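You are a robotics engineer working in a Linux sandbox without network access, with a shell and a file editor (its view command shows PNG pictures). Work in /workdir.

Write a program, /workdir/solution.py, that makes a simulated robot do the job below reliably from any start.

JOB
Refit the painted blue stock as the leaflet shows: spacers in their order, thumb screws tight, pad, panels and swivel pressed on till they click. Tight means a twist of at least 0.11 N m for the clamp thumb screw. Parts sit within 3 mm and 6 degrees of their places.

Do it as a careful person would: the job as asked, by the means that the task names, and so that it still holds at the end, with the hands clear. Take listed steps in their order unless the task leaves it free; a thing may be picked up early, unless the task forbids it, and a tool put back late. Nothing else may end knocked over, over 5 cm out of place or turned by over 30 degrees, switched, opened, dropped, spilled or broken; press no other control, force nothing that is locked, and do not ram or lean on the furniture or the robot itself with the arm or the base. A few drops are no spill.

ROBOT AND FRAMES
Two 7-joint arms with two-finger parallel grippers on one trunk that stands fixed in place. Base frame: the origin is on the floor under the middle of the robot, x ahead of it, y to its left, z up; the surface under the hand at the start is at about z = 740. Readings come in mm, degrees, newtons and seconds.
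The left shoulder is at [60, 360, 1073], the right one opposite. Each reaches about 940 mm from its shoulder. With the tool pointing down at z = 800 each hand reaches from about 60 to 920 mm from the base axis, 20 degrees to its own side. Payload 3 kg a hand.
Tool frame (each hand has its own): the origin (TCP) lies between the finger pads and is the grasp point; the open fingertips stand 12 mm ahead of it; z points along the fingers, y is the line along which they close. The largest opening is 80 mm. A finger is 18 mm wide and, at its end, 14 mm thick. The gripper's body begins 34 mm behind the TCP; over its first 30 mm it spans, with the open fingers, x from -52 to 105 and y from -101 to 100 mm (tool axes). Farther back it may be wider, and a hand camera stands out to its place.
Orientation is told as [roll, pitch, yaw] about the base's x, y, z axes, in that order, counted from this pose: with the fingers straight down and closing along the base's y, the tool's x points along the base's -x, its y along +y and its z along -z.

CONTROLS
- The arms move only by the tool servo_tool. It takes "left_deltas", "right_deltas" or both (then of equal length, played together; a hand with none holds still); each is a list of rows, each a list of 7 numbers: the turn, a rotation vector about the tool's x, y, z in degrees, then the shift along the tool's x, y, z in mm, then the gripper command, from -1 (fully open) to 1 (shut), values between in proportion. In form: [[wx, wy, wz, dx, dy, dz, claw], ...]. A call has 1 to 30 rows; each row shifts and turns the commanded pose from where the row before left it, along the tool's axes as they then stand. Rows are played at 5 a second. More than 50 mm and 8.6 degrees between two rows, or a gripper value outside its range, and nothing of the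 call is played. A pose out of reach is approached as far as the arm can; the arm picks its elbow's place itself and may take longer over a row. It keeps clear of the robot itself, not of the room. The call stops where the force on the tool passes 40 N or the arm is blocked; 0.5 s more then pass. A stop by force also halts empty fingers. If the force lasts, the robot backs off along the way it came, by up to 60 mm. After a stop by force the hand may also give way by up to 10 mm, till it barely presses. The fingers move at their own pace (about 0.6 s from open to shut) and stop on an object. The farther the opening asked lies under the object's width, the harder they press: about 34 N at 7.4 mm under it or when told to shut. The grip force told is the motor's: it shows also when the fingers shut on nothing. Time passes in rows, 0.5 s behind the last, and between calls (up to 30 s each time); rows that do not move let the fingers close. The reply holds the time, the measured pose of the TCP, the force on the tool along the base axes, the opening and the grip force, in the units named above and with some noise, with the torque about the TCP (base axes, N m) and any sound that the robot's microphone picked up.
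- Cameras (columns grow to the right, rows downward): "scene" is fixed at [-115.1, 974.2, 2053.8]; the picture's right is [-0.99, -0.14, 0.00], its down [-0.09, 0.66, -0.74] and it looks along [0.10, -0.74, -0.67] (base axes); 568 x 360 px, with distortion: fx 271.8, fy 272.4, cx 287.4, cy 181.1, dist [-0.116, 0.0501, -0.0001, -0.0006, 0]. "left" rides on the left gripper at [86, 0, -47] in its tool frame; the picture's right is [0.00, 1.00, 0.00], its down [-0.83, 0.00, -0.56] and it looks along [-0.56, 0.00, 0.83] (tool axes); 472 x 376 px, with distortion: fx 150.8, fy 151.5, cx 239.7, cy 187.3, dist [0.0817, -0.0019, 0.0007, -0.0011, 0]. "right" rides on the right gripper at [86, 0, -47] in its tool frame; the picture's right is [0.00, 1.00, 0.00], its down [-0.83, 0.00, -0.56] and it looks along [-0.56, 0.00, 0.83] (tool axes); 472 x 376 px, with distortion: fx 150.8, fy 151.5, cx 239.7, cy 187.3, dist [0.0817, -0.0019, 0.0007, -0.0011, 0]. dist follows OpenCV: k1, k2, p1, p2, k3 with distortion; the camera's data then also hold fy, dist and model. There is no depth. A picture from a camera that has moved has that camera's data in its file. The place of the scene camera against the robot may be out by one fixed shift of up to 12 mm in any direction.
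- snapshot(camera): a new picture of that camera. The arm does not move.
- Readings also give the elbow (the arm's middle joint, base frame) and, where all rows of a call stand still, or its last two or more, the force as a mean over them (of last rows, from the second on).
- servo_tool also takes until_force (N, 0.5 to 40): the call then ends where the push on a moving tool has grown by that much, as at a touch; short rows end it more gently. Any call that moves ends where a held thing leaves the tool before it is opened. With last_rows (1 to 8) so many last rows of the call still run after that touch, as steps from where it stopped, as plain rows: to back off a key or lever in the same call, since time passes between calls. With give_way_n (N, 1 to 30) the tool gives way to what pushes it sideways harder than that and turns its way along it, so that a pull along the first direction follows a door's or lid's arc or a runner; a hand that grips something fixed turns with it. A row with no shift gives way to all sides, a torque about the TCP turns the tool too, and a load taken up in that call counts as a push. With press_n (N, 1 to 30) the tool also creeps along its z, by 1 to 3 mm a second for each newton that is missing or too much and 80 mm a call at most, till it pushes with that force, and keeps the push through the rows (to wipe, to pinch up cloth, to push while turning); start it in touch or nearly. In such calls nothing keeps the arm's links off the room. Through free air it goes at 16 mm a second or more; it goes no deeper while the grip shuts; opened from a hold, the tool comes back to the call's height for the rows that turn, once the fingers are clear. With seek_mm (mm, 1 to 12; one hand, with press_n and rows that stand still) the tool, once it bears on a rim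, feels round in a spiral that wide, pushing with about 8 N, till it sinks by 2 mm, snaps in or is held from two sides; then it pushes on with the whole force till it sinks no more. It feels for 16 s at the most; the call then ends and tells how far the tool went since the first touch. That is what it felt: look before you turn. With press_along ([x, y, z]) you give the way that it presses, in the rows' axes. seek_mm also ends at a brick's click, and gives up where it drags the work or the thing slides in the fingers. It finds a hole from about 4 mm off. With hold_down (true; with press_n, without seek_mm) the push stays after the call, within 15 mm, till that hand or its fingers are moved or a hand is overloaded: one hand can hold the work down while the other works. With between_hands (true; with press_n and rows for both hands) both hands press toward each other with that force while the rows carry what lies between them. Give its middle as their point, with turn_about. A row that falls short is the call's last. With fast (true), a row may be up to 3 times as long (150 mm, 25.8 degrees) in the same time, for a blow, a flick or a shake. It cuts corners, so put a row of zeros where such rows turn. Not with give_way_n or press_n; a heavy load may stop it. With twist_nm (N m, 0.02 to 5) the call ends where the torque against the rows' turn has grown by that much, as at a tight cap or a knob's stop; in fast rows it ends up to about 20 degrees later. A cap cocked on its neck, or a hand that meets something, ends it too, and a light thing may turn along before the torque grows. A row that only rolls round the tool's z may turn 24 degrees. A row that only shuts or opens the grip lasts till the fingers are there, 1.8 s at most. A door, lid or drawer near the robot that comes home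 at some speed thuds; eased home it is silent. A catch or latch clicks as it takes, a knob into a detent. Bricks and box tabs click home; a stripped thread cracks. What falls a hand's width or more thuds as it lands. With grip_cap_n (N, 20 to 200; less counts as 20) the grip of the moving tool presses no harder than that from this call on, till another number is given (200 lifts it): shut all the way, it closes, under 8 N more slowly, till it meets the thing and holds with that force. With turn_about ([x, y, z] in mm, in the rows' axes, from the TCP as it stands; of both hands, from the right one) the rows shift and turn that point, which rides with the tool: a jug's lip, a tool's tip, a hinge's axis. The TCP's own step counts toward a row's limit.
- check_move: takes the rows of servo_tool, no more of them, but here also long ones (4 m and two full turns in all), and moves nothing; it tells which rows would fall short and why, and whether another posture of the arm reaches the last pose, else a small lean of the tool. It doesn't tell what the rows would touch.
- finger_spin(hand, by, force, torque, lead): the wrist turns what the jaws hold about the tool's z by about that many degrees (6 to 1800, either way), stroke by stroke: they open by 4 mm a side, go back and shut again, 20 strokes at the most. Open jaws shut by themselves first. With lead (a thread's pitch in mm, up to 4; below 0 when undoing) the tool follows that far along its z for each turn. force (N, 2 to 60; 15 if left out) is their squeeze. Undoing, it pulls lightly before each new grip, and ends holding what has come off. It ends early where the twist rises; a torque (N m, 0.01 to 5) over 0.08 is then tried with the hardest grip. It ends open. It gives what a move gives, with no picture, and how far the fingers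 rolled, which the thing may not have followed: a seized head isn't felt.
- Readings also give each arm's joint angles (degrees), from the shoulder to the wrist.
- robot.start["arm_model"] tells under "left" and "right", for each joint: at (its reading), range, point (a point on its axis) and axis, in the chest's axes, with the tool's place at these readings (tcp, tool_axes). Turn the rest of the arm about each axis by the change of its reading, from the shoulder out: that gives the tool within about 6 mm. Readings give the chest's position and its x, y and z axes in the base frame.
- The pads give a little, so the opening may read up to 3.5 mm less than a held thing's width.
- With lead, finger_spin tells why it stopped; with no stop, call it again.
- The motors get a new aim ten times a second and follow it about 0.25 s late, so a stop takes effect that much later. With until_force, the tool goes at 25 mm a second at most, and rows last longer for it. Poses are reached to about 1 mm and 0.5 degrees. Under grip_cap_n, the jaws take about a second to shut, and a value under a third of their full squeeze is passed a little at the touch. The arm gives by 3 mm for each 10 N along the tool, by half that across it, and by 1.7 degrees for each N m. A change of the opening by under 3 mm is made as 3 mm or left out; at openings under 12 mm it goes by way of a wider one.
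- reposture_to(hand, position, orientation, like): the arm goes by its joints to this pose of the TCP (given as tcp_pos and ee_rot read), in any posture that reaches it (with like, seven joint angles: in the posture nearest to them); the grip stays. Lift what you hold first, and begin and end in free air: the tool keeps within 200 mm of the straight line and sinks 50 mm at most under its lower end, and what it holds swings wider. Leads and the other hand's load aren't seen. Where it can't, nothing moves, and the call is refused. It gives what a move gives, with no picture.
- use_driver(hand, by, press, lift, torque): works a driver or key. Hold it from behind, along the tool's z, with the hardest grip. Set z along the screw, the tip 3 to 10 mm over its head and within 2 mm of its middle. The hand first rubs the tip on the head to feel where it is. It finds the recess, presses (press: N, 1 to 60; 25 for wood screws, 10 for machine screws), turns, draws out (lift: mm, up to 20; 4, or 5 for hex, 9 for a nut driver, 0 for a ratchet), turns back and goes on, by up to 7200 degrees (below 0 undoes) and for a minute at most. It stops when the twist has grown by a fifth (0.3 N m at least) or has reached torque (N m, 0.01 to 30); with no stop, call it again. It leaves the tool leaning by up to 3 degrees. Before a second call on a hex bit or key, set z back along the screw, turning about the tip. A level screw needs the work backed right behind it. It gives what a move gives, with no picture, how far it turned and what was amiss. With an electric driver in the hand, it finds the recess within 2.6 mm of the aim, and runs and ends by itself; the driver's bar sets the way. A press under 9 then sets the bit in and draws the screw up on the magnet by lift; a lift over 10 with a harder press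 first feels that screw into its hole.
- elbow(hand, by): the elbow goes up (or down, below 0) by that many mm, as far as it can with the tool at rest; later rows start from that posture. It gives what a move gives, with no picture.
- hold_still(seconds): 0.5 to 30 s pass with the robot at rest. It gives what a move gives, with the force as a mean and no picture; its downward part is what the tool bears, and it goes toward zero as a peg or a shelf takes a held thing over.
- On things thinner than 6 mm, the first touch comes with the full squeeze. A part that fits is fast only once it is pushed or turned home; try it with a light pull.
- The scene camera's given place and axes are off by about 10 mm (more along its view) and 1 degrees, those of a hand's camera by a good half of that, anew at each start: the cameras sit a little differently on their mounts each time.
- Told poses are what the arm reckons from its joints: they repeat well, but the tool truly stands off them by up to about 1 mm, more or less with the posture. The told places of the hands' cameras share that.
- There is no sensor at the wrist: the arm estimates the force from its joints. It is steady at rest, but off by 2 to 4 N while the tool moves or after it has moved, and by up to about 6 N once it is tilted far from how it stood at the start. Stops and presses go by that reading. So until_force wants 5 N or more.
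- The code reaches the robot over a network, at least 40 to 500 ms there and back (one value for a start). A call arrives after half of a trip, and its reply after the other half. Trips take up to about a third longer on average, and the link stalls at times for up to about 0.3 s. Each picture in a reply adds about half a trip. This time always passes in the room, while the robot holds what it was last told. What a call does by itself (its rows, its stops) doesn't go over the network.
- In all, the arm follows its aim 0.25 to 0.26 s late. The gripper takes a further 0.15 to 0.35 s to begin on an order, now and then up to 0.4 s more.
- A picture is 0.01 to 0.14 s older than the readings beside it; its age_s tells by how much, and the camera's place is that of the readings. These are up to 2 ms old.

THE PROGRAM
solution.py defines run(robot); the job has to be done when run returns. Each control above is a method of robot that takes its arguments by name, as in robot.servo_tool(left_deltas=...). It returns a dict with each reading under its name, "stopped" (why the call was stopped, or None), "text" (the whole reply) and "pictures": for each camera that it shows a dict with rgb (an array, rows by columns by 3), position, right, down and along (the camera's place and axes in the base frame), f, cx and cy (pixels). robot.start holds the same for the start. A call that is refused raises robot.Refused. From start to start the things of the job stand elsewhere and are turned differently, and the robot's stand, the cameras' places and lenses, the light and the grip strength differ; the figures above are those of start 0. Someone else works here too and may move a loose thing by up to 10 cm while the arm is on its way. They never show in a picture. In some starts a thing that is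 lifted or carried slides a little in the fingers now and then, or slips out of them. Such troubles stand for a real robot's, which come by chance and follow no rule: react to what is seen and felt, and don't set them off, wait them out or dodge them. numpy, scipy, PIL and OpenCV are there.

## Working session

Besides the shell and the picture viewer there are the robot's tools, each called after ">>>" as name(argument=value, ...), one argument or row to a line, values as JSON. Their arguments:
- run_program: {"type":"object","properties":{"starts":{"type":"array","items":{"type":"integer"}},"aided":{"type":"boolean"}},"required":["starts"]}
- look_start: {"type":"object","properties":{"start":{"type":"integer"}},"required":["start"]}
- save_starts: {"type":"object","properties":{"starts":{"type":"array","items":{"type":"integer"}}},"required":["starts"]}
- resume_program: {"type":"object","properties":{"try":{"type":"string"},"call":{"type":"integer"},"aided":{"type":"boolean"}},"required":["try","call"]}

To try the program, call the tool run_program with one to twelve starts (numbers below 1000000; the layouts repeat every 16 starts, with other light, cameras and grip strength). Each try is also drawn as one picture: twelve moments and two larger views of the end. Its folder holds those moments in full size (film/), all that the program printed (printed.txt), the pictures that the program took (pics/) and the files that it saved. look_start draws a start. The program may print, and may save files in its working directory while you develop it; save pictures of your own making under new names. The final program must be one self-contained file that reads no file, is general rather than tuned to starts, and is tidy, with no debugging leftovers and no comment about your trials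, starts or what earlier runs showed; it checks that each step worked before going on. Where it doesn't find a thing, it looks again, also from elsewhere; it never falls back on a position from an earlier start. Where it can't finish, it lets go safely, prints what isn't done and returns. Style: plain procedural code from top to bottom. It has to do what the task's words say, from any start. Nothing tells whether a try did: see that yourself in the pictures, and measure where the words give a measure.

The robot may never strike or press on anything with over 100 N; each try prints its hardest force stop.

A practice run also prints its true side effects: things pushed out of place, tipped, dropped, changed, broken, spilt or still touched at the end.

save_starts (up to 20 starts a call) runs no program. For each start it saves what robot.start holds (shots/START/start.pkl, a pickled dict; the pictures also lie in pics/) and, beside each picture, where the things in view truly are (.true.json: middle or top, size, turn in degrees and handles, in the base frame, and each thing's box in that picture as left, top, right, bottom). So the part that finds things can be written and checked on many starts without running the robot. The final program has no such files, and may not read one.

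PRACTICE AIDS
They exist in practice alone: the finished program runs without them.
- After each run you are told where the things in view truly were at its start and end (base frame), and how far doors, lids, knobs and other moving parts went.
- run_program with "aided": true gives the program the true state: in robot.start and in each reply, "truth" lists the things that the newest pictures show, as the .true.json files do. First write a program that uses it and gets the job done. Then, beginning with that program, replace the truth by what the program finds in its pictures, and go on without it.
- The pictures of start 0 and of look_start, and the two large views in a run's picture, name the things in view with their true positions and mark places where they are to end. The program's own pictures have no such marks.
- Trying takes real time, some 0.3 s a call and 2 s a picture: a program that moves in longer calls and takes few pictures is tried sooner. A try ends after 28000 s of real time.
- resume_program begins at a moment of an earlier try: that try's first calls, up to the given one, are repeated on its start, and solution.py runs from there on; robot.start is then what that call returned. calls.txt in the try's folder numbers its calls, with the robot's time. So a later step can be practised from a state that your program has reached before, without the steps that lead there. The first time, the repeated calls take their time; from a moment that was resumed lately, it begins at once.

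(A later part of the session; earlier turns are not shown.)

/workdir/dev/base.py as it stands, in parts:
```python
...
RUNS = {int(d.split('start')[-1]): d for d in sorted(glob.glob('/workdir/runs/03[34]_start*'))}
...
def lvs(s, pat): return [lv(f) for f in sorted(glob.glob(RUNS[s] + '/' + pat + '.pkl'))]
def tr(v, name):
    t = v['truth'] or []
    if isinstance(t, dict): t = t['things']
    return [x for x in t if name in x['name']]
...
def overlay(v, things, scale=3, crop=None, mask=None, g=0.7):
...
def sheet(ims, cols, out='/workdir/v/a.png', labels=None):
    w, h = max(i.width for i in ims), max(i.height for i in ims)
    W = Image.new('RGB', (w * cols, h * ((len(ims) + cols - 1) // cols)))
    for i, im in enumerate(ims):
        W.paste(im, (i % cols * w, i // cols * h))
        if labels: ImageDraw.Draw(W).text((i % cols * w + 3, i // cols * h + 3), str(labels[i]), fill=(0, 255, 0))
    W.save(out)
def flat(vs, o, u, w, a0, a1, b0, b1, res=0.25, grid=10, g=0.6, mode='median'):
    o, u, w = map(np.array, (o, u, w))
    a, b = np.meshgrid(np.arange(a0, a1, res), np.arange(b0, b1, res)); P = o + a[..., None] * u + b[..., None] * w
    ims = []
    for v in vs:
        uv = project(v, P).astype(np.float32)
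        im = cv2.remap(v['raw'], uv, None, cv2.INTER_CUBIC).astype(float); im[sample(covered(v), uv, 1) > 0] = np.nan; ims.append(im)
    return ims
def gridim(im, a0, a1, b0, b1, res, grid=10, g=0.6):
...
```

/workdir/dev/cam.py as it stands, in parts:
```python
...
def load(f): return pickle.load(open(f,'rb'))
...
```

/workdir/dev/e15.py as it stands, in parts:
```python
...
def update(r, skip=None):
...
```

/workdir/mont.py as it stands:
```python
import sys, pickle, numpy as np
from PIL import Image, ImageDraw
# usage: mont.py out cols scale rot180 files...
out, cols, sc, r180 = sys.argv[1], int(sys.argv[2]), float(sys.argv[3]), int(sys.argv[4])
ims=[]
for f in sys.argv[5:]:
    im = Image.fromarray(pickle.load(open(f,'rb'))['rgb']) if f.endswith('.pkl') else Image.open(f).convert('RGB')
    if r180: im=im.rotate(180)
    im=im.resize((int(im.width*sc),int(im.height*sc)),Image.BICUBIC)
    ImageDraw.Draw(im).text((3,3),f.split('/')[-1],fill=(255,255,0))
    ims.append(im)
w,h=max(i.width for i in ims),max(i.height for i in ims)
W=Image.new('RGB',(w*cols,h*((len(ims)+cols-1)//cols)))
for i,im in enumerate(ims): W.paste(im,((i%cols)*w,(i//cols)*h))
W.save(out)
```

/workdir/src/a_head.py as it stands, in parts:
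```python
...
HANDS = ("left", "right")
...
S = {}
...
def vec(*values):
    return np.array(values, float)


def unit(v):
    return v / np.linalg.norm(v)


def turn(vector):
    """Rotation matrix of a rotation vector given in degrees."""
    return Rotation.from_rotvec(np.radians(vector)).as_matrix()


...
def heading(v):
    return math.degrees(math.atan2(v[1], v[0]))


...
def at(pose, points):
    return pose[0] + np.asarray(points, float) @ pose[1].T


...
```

View /workdir/v/a.png

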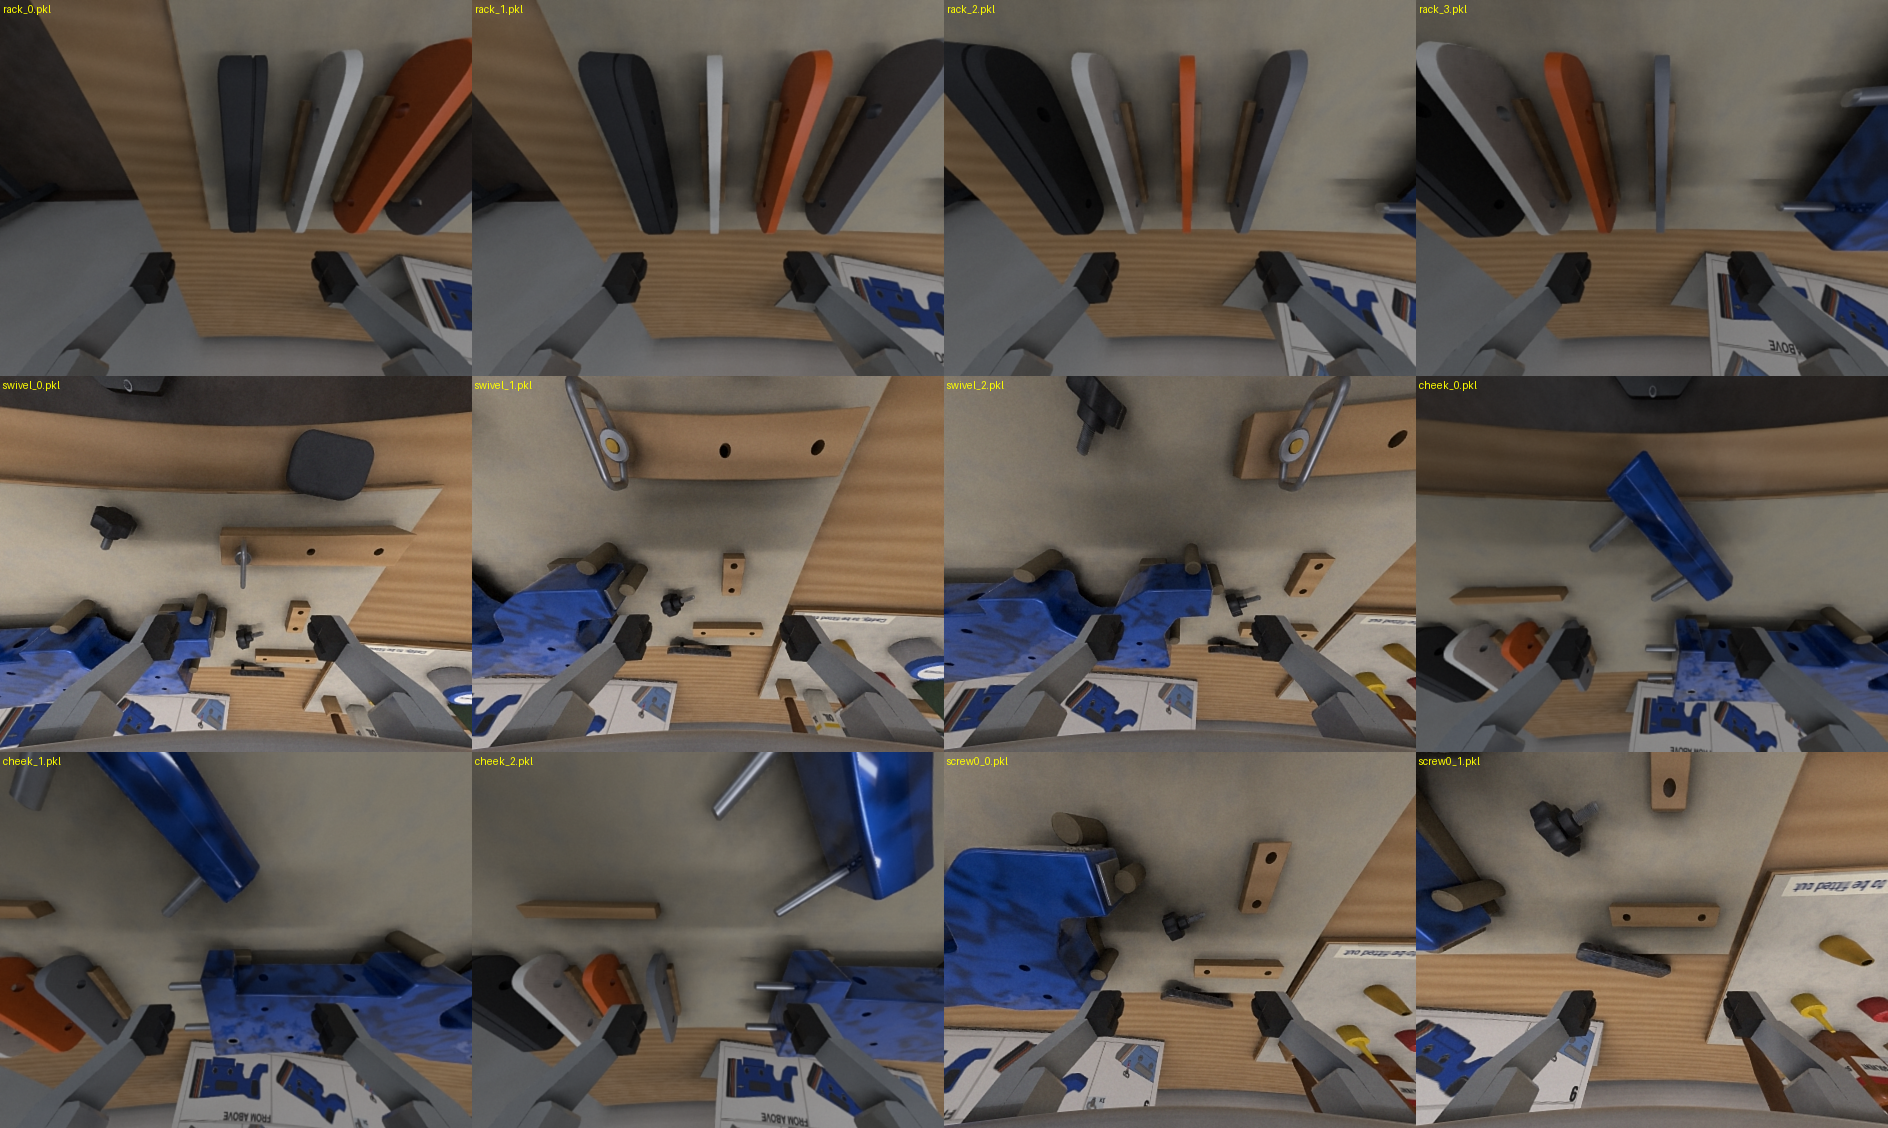

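```bash
cd /workdir; cat > dev/shapes.py <<'E'
def box(x, y, z):
    return np.array([(a, b, c) for a in x for b in y for c in z], float)
def slab(length, width, radius, layers):
    """Convex body over a rounded rectangle; layers are pairs of height and inset."""
    arc = np.radians(np.linspace(0, 90, 5))
    corners = [np.c_[sx * (length / 2 - radius + (radius - inset) * np.cos(arc)),
                     sy * (width / 2 - radius + (radius - inset) * np.sin(arc)), np.full(5, z)]
               for z, inset in layers for sx in (-1, 1) for sy in (-1, 1)]
    return np.vstack(corners)
def rod(start, end, radius):
    start, end = vec(*start), vec(*end)
    way = unit(end - start)
    u = unit(np.cross(way, X if abs(way[0]) < 0.7 else Y))
    ring = [radius * turn(way * angle) @ u for angle in range(0, 360, 24)]
    return np.vstack([start + ring, end + ring])
ON_EDGE = turn(-90 * X).T
DARK = (-1.0, 0.0, 0.5); STEEL = (-1.0, 0.0, 1.0)
def mk(pieces, tint=DARK, contrast=0.15): return dict(pieces=pieces, tint=tint, contrast=contrast)
PAR = dict(
 orange=dict(L=135, H=39, r=14, t=8),
 pad=dict(L=135, H=39, r=14, t=26, c=4, i=3),
 cheek=dict(L=120, H=38, x1=0, h2=13, x2=-11, h3=5, x3=-16, r=4, tip=63, zp=0),
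 screw=dict(R=12.8, c=1, t=6, rh=6, zh=13, rs=2.5, zs=31),
 carbon=dict(L=110, W=32, r=7, t=9, c=2, i=2),
 rubber=dict(L=58, W=38, r=12, t=12, c=5, i=4),
 swivel=dict(R=7, h=7, w=17, z0=2, z1=18, w2=11, z2=25, r=2))
def build(n, p):
    g = type('P', (), p)
    if n == 'orange': return mk([slab(g.L, g.H, g.r, ((-g.t / 2, 0), (g.t / 2, 0))) @ ON_EDGE], (1.0, -1.0, -0.3), 0.1)
    if n == 'pad': return mk([slab(g.L, g.H, g.r, ((-g.t / 2, g.i), (-g.t / 2 + g.c, 0), (g.t / 2, 0))) @ ON_EDGE])
    if n == 'cheek':
        body = np.vstack([box((x,), (-g.L / 2, g.L / 2), (-h, h)) for x, h in ((16, g.H / 2), (g.x1, g.H / 2), (g.x2, g.h2), (g.x3, g.h3))])
        return mk([body] + [rod((16, y, g.zp), (g.tip, y, g.zp), g.r) for y in (-39, 39)], STEEL, 0.15)
    if n == 'screw': return mk([slab(2 * g.R, 2 * g.R, g.R, ((-g.t, 0), (g.t - g.c, 0), (g.t, g.c))), rod((0, 0, -6), (0, 0, -g.zh), g.rh), rod((0, 0, -13), (0, 0, -g.zs), g.rs)])
    if n == 'carbon': return mk([slab(g.W, g.L, g.r, ((-g.t / 2, 0), (g.t / 2 - g.c, 0), (g.t / 2, g.i)))] + [rod((0, y, -4.5), (0, y, -12.5), 2.5) for y in (-35, 35)])
    if n == 'rubber': return mk([slab(g.L, g.W, g.r, ((-g.t / 2, 0), (g.t / 2 - g.c, 0), (g.t / 2, g.i)))] + [rod((x, 0, -6), (x, 0, -14), 2.5) for x in (-17, 17)])
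    if n == 'swivel':
        loop = [(0, -g.w, g.z0), (0, -g.w, g.z1), (0, -g.w2, g.z2), (0, g.w2, g.z2), (0, g.w, g.z1), (0, g.w, g.z0)]
        return mk([rod((0, 0, -7), (0, 0, g.h), g.R)] + [rod(a, b, g.r) for a, b in zip(loop, loop[1:] + loop[:1])], STEEL, 0.1)
E
cat > dev/t5.py <<'E'
exec(open('/workdir/dev/base.py').read()); exec(open('/workdir/dev/shapes.py').read())
O, cal = pickle.load(open('dev/cal2.pkl', 'rb')); STOCK['outline'] = O
def setcal(s):
    for h in HANDS: S['mount'][h] = cal[s, h][0]
inst = {n: [] for n in PAR}
for s in sorted(RUNS):
    setcal(s)
    for n, pat, tn in (('orange', 'rack', 'orange'), ('pad', 'rack', 'pad'), ('cheek', 'cheek', 'cheek'), ('screw', 'screw0', 'screw'), ('screw', 'screw1', 'screw'), ('carbon', 'carbon', 'carbon'), ('rubber', 'rubber', 'rubber'), ('swivel', 'swivel', 'swivel')):
        vs = lvs(s, pat + '_*')
        T = [t for v in vs for t in tr(v, tn)]
        if len(vs) < 3 or not T: print('skip', s, n); continue
        mid = (eye(vs[1])[0] + eye(vs[2])[0]) / 2
        t = min(T, key=lambda t: np.linalg.norm(np.array(t['centre'])[:2] - mid[:2]))
        c = np.array(t['centre']); sh = build(n, PAR[n]); y = t['yaw']
        if n in ('orange', 'pad'): H = [(c, np.eye(3))]
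        if n == 'cheek': R = turn((y + 90) * Z); H = [(c - 23.5 * R[:, 0], R)]
        if n == 'screw': H = [(c + R @ vec(0, 0, 12), R) for R in (turn(a * Z) @ turn(b * Y) for a in range(0, 360, 30) for b in (90, 66))]
        if n == 'carbon': H = [(c + 4 * Z, turn((y + 90) * Z) @ turn(vec(a, b, 0))) for a in (-12, 0, 12) for b in (-25, 0, 25)]
        if n == 'rubber': H = [(c + 4 * Z, turn((y + 90) * Z) @ turn(vec(b, 0, 0))) for b in (-25, 0, 25)]
        if n == 'swivel': H = [(c - 5 * Z, turn(90 * Z))]
        t0 = time.time()
        res = sorted([fit(sh, p, vs, vec(5, 5, 5, 15, 15, 15), reaches=(6, 5, 4, 3, 2.5, 1.5, 1.5)) for p in H], key=lambda r: -r[1])
        pose, sup = res[0]
        inst[n].append(dict(s=s, pat=pat, pose=pose, sup=sup, truth=t))
        ctr = at(pose, (np.vstack(sh['pieces']).min(0) + np.vstack(sh['pieces']).max(0)) / 2)
        print(s, n, '%.2f' % sup, (ctr - c).round(1), 'tilt %.0f/%d' % (np.degrees(np.arccos(pose[1][2, 2])), t['tilt']), end=' ; ')
    print()
pickle.dump(inst, open('dev/inst.pkl', 'wb'))
ims = []
for n in PAR:
    for I in inst[n][3:4]:
        setcal(I['s'])
        ims += [overlay(v, [(build(n, PAR[n]), I['pose'])], 2 if n in ('orange', 'pad', 'cheek') else 4, (470, 380)) for v in lvs(I['s'], I['pat'] + '_*')[:2]]
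sheet(ims, 4)
E
time python dev/t5.py
```

```text
1 orange 0.68 [-0.8 -0.2  0.3] tilt 0/90 ; 1 pad 0.73 [-1.  -0.5  0.1] tilt 1/90 ; 1 cheek 0.50 [-0.4  1.4 -0.2] tilt 1/0 ; 1 screw 0.49 [ 1.3 -0.   0.7] tilt 67/67 ; 1 screw 0.50 [1.7 1.  0.1] tilt 91/90 ; 1 carbon 0.63 [1.1 0.7 1.5] tilt 2/0 ; 1 rubber 0.74 [1.3 0.6 2.1] tilt 1/0 ; 1 swivel 0.42 [2.2 0.6 4.9] tilt 0/0 ; 
2 orange 0.72 [ 0.8 -1.1  0.4] tilt 0/90 ; 2 pad 0.78 [ 0.8 -1.1  0.9] tilt 0/90 ; 2 cheek 0.17 [ 1.2 -1.2  0.4] tilt 0/0 ; 2 screw 0.51 [0.1 0.1 0.6] tilt 91/90 ; 2 screw 0.52 [0.7 0.5 1.1] tilt 85/90 ; 2 carbon 0.73 [0.4 0.7 1.6] tilt 1/0 ; 2 rubber 0.73 [1.8 0.5 2.5] tilt 26/25 ; 2 swivel 0.36 [1.3 0.7 5.5] tilt 0/0 ; 
3 orange 0.71 [ 0.6 -0.4  0.5] tilt 0/90 ; 3 pad 0.80 [ 0.6 -0.6  1. ] tilt 1/90 ; 3 cheek 0.49 [-0.2  0.9 -0.1] tilt 1/0 ; 3 screw 0.50 [0.9 0.4 1.8] tilt 70/67 ; 3 screw 0.61 [1.  0.6 0.1] tilt 89/90 ; skip 3 carbon
3 rubber 0.76 [0.7 1.2 2. ] tilt 2/0 ; 3 swivel 0.39 [1.7 1.1 5.3] tilt 1/0 ; 
4 orange 0.65 [-0.2 -1.4  0.3] tilt 0/90 ; 4 pad 0.64 [ 1.1 -1.4  2. ] tilt 0/90 ; 4 cheek 0.42 [-0.8 -1.   2.3] tilt 6/0 ; 4 screw 0.46 [ 0.7 -0.5  0.1] tilt 91/90 ; 4 screw 0.52 [ 0.6 -0.6  0.1] tilt 90/90 ; 4 carbon 0.64 [ 0.5 -0.7  0.9] tilt 24/23 ; 4 rubber 0.71 [ 0.  -0.6  1.2] tilt 29/28 ; 4 swivel 0.39 [1.6 0.1 5.4] tilt 1/0 ; 
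6 orange 0.69 [1.1 0.3 0.7] tilt 0/90 ; 6 pad 0.71 [1.1 0.3 0.9] tilt 1/90 ; 6 cheek 0.41 [0.6 1.2 0.3] tilt 1/0 ; 6 screw 0.52 [-0.5 -0.1 -0.1] tilt 91/90 ; 6 screw 0.59 [-0.9  0.1  0.4] tilt 91/90 ; 6 carbon 0.69 [ 0.2 -0.   0.5] tilt 24/23 ; 6 rubber 0.82 [-1.8  0.2  2.1] tilt 27/25 ; 6 swivel 0.42 [0.4 0.7 5.2] tilt 0/0 ; 
7 orange 0.71 [0.2 1.7 0. ] tilt 0/90 ; 7 pad 0.73 [0.2 1.6 0.7] tilt 0/90 ; 7 cheek 0.32 [-1.   1.3  0.2] tilt 1/0 ; 7 screw 0.52 [-0.1 -1.4  1.1] tilt 85/90 ; 7 screw 0.67 [ 0.5 -1.5  0.6] tilt 92/90 ; 7 carbon 0.75 [ 1.  -1.3  1. ] tilt 14/15 ; 7 rubber 0.72 [-0.  -1.1  2.8] tilt 0/0 ; 7 swivel 0.43 [ 1.3 -0.8  5.8] tilt 1/0 ; 
8 orange 0.65 [ 0.5 -0.   0.5] tilt 0/90 ; 8 pad 0.73 [-0.4 -0.4 -0.3] tilt 1/90 ; 8 cheek 0.27 [-0.4 -0.1 -0.1] tilt 1/0 ; 8 screw 0.62 [0.5 0.5 0.9] tilt 90/90 ; 8 screw 0.61 [0.4 0.8 0.8] tilt 91/90 ; 8 carbon 0.60 [0.4 0.4 3.4] tilt 12/0 ; 8 rubber 0.86 [0.2 0.7 2.2] tilt 24/23 ; 8 swivel 0.41 [1.9 1.  6. ] tilt 0/0 ; 
9 orange 0.67 [-1.1 -0.3  0.4] tilt 0/90 ; 9 pad 0.76 [-0.8 -0.2  0.8] tilt 0/90 ; 9 cheek 0.47 [-1.3  0.2 -1.2] tilt 3/0 ; 9 screw 0.49 [ 0.9  0.7 -0.9] tilt 89/90 ; 9 screw 0.51 [1.8 0.  0.2] tilt 95/93 ; 9 carbon 0.58 [ 1.9 -0.3 -0.4] tilt 16/15 ; 9 rubber 0.80 [1.7 0.1 0.5] tilt 22/20 ; 9 swivel 0.42 [ 2.3 -0.1  4.2] tilt 0/0 ; 
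10 orange 0.67 [1.5 0.9 0.6] tilt 1/90 ; 10 pad 0.75 [2.  0.6 1. ] tilt 0/90 ; 10 cheek 0.59 [ 3.3  0.1 -0.3] tilt 1/0 ; 10 screw 0.56 [-1.5  0.7  1.9] tilt 90/90 ; 10 screw 0.53 [-0.9  0.5  0.9] tilt 92/90 ; 10 carbon 0.60 [-0.6  1.   1.5] tilt 10/11 ; 10 rubber 0.81 [-1.   0.7  3.1] tilt 1/0 ; 10 swivel 0.42 [0.1 0.6 5.8] tilt 1/0 ; 
11 orange 0.67 [-0.8  0.7  1.4] tilt 1/90 ; 11 pad 0.67 [-0.9  0.4  1.3] tilt 0/90 ; 11 cheek 0.43 [0.7 0.9 0.9] tilt 0/0 ; 11 screw 0.46 [ 1.  -0.2  1.1] tilt 90/90 ; 11 screw 0.55 [ 0.7 -0.1  2.2] tilt 69/67 ; 11 carbon 0.55 [ 1.5 -0.3  2.4] tilt 2/0 ; 11 rubber 0.67 [ 0.9 -0.1  2.8] tilt 27/25 ; 11 swivel 0.36 [1.6 0.5 6.1] tilt 3/0 ; 
12 orange 0.68 [ 0.2 -0.5  0.7] tilt 0/90 ; 12 pad 0.72 [ 0.4 -0.5  1. ] tilt 0/90 ; 12 cheek 0.43 [ 1.6 -1.4 -0.1] tilt 0/0 ; 12 screw 0.48 [ 0.3  0.3 -0.4] tilt 92/90 ; 12 screw 0.54 [ 0.6  0.3 -0.4] tilt 91/90 ; 12 carbon 0.69 [1.4 1.2 1.1] tilt 24/23 ; 12 rubber 0.67 [0.4 0.9 2.6] tilt 0/0 ; 12 swivel 0.38 [1.8 0.9 5.5] tilt 1/0 ; 
13 orange 0.65 [-0.8  0.7  0.5] tilt 0/90 ; 13 pad 0.68 [-0.3  0.7  0.9] tilt 0/90 ; 13 cheek 0.50 [ 0.2  0.3 -0.6] tilt 3/0 ; 13 screw 0.48 [ 0.4 -0.9  0.1] tilt 91/90 ; 13 screw 0.66 [-0.2 -1.1  1. ] tilt 90/90 ; 13 carbon 0.56 [ 0.4 -0.7  1.3] tilt 12/12 ; 13 rubber 0.85 [ 0.3 -0.8  2.6] tilt 0/0 ; 13 swivel 0.43 [ 1.4 -0.7  5.4] tilt 0/0 ; 
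14 orange 0.70 [ 1.3  0.  -0.5] tilt 0/90 ; 14 pad 0.73 [ 1.6 -0.1  0. ] tilt 0/90 ; 14 cheek 0.44 [-0.2  1.1  3.1] tilt 7/0 ; 14 screw 0.50 [0.  1.1 0.7] tilt 92/90 ; 14 screw 0.44 [0.2 1.6 1.5] tilt 88/90 ; 14 carbon 0.68 [-0.2  1.2  1.8] tilt 0/0 ; 14 rubber 0.75 [-0.2  1.3  2.8] tilt 1/0 ; 14 swivel 0.40 [0.9 1.3 5.6] tilt 1/0 ; 
15 orange 0.69 [-0.3 -1.1  0.4] tilt 0/90 ; 15 pad 0.71 [-0.5 -1.   1.2] tilt 0/90 ; 15 cheek 0.45 [ 1.5 -0.2  0.4] tilt 1/0 ; 15 screw 0.46 [ 0.6  0.4 -0.2] tilt 90/90 ; 15 screw 0.37 [ 0.9 -0.8 -0.2] tilt 85/90 ; 15 carbon 0.65 [ 1.8 -0.8  1.3] tilt 23/23 ; 15 rubber 0.84 [ 1.1 -0.3  2.5] tilt 0/0 ; 15 swivel 0.43 [ 2.3 -0.2  5.4] tilt 0/0 ; 
real	1m2.022s
user	1m0.914s
sys	0m0.399s
```

View /workdir/v/a.png

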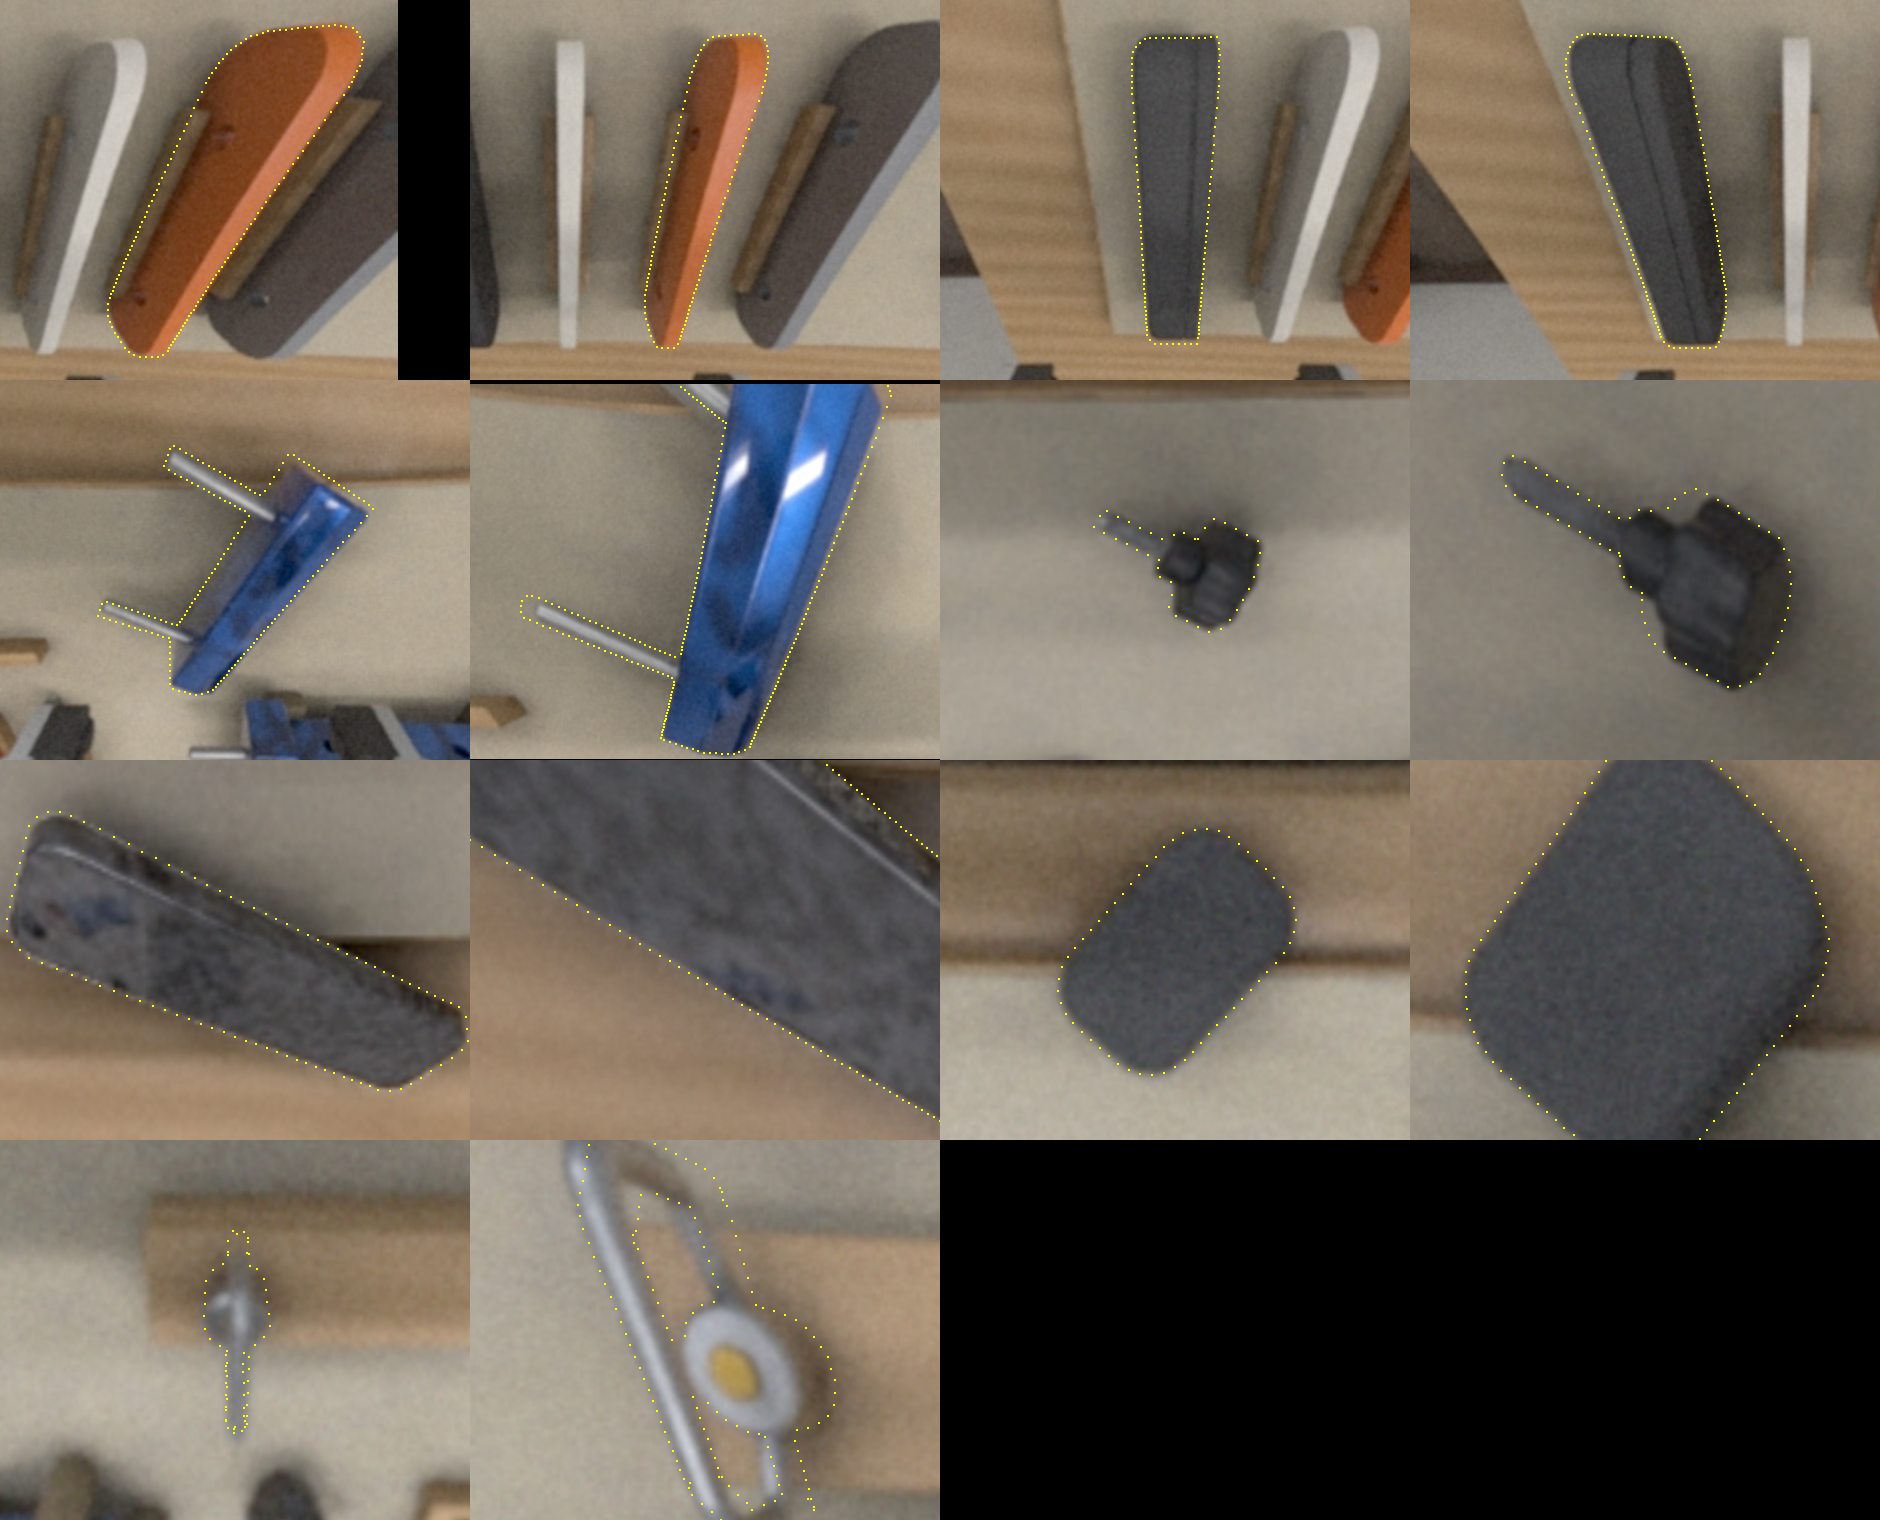

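```bash
cd /workdir; cat > dev/t6.py <<'E'
exec(open('/workdir/dev/base.py').read()); exec(open('/workdir/dev/shapes.py').read())
cv2.setNumThreads(1)
O, cal = pickle.load(open('dev/cal2.pkl', 'rb')); STOCK['outline'] = O
def setcal(s):
    for h in HANDS: S['mount'][h] = cal[s, h][0]
inst = pickle.load(open('dev/inst.pkl', 'rb'))
PAR['cheek'].update(tip=60, x3=-19, x2=-14)
for n in sys.argv[1:]:
    I = inst[n][:14]
    for i in I: i['vs'] = lvs(i['s'], i['pat'] + '_*')
    def ev(p, keep=False):
        sh = build(n, p); tot = []
        for i in I:
            setcal(i['s'])
            play = vec(5, 5, 5, 15, 15, 15) if n not in ('cheek', 'swivel', 'orange', 'pad') else vec(5, 5, 2, .3, .3, 5)
            if n in ('cheek', 'swivel'): i['pose'] = (i['pose'][0], turn(heading(i['pose'][1][:, 0]) * Z))
            pose, sup = fit(sh, i['pose'], i['vs'], play, reaches=(3, 2, 1.5) if keep else (1.5,))
            if keep: i['pose'] = pose
            tot.append(sup)
        return np.mean(tot)
    p = dict(PAR[n])
    for step in (1.5, 1.5, 1, 1, .5, .5, .25):
        ev(p, True); best = ev(p)
        for k in p:
            for sg in (1, -1):
                q = dict(p); q[k] += sg * step * (0.3 if k in ('rs',) or (k == 'r' and n in ('cheek', 'swivel')) else 1)
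                e = ev(q)
                if e > best: best, p = e, q; break
    ev(p, True)
    print(n, '%.3f' % best, {k: round(v, 2) for k, v in p.items()}, flush=True)
    for i in I: del i['vs']
    pickle.dump((p, I), open('dev/par_%s.pkl' % n, 'wb'))
E
export OMP_NUM_THREADS=1 OPENBLAS_NUM_THREADS=1; (python dev/t6.py orange pad cheek carbon & python dev/t6.py screw rubber swivel; wait)
```

```text
orange 0.719 {'L': 134.0, 'H': 38.5, 'r': 15, 't': 7.5}
screw 0.608 {'R': 12.8, 'c': 2, 't': 5.75, 'rh': 6.25, 'zh': 14.25, 'rs': 2.73, 'zs': 30.75}
pad 0.761 {'L': 133.5, 'H': 38.75, 'r': 14.5, 't': 25.0, 'c': 4, 'i': 3}
rubber 0.773 {'L': 58, 'W': 38, 'r': 12, 't': 11, 'c': 5, 'i': 4.5}
cheek 0.539 {'L': 119.0, 'H': 34.75, 'x1': -0.75, 'h2': 11.5, 'x2': -12.25, 'h3': 1.25, 'x3': -14.25, 'r': 3.92, 'tip': 63.5, 'zp': 0.25}
swivel 0.572 {'R': 7, 'h': 7.25, 'w': 13.5, 'z0': 5.75, 'z1': 22.5, 'w2': 14.5, 'z2': 25, 'r': 1.85}
carbon 0.715 {'L': 109.5, 'W': 31.25, 'r': 7.25, 't': 6.25, 'c': 2.25, 'i': 4.0}
```

```bash
cd /workdir; cat > dev/t7.py <<'E'
exec(open('/workdir/dev/base.py').read()); exec(open('/workdir/dev/shapes.py').read())
O, cal = pickle.load(open('dev/cal2.pkl', 'rb')); STOCK['outline'] = O
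def setcal(s):
    for h in HANDS: S['mount'][h] = cal[s, h][0]
def meanplane(n, o, u, w, rng, res, pats, facing=None):
    p, I = pickle.load(open('dev/par_%s.pkl' % n, 'rb')); A = Wt = 0
    for i in I:
        setcal(i['s']); R = i['pose'][1]
        for pat in pats:
          for v in lvs(i['s'], pat.replace('@', i['pat'])):
            for sg in ((1, -1) if n == 'cheek' and o[1] else (1,)):
                oo = at(i['pose'], vec(*o) * vec(1, sg, 1)); e = eye(v)[0] - oo; nrm = R @ np.cross(u, w)
                c = abs(e @ nrm) / np.linalg.norm(e) if facing is None else (e @ R @ (facing * sg)) / np.linalg.norm(e)
                if c < 0.3: continue
                im = flat([v], oo, R @ u, R @ w, *rng, res=res)[0]
                wt = (c / np.linalg.norm(e) * 100) ** 3 * ~np.isnan(im[..., :1]) + 1e-12
                A = A + np.nan_to_num(im) * wt; Wt = Wt + wt
    print(n, np.mean([i['pose'][0][2] for i in I]))
    return gridim(A / Wt, *rng, res, 5 if res < .15 else 10)
a = meanplane('cheek', (0, 60, 0), X, -Z, (-25, 30, -28, 28), 0.1, ['@_*'], Y)
b = meanplane('swivel', (0, 0, 0), Y, -Z, (-27, 27, -35, 15), 0.1, ['@_1', '@_2', 'over_left*', 'cal_left*'])
c = meanplane('cheek', (0, 0, 0), X, Y, (-25, 75, -70, 70), 0.25, ['@_*'])
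sheet([a, b, c], 3)
E
python dev/t7.py; python mont.py v/b.png 4 1 1 runs/004_start5/sw?.pkl runs/004_start5/cheek?.pkl runs/004_start5/car?.pkl runs/004_start5/rub?.pkl runs/004_start5/scr0b.pkl
```

```text
cheek 770.9045332150939Traceback (most recent call last):
  File "/workdir/dev/t7.py", line 20, in <module>
    a = meanplane('cheek', (0, 60, 0), X, -Z, (-25, 30, -28, 28), 0.1, ['@_*'], Y)
  File "/workdir/dev/t7.py", line 19, in meanplane
    return gridim(A / Wt, *rng, res, 5 if res < .15 else 10)
                  ~~^~~~
ZeroDivisionError: division by zero
```

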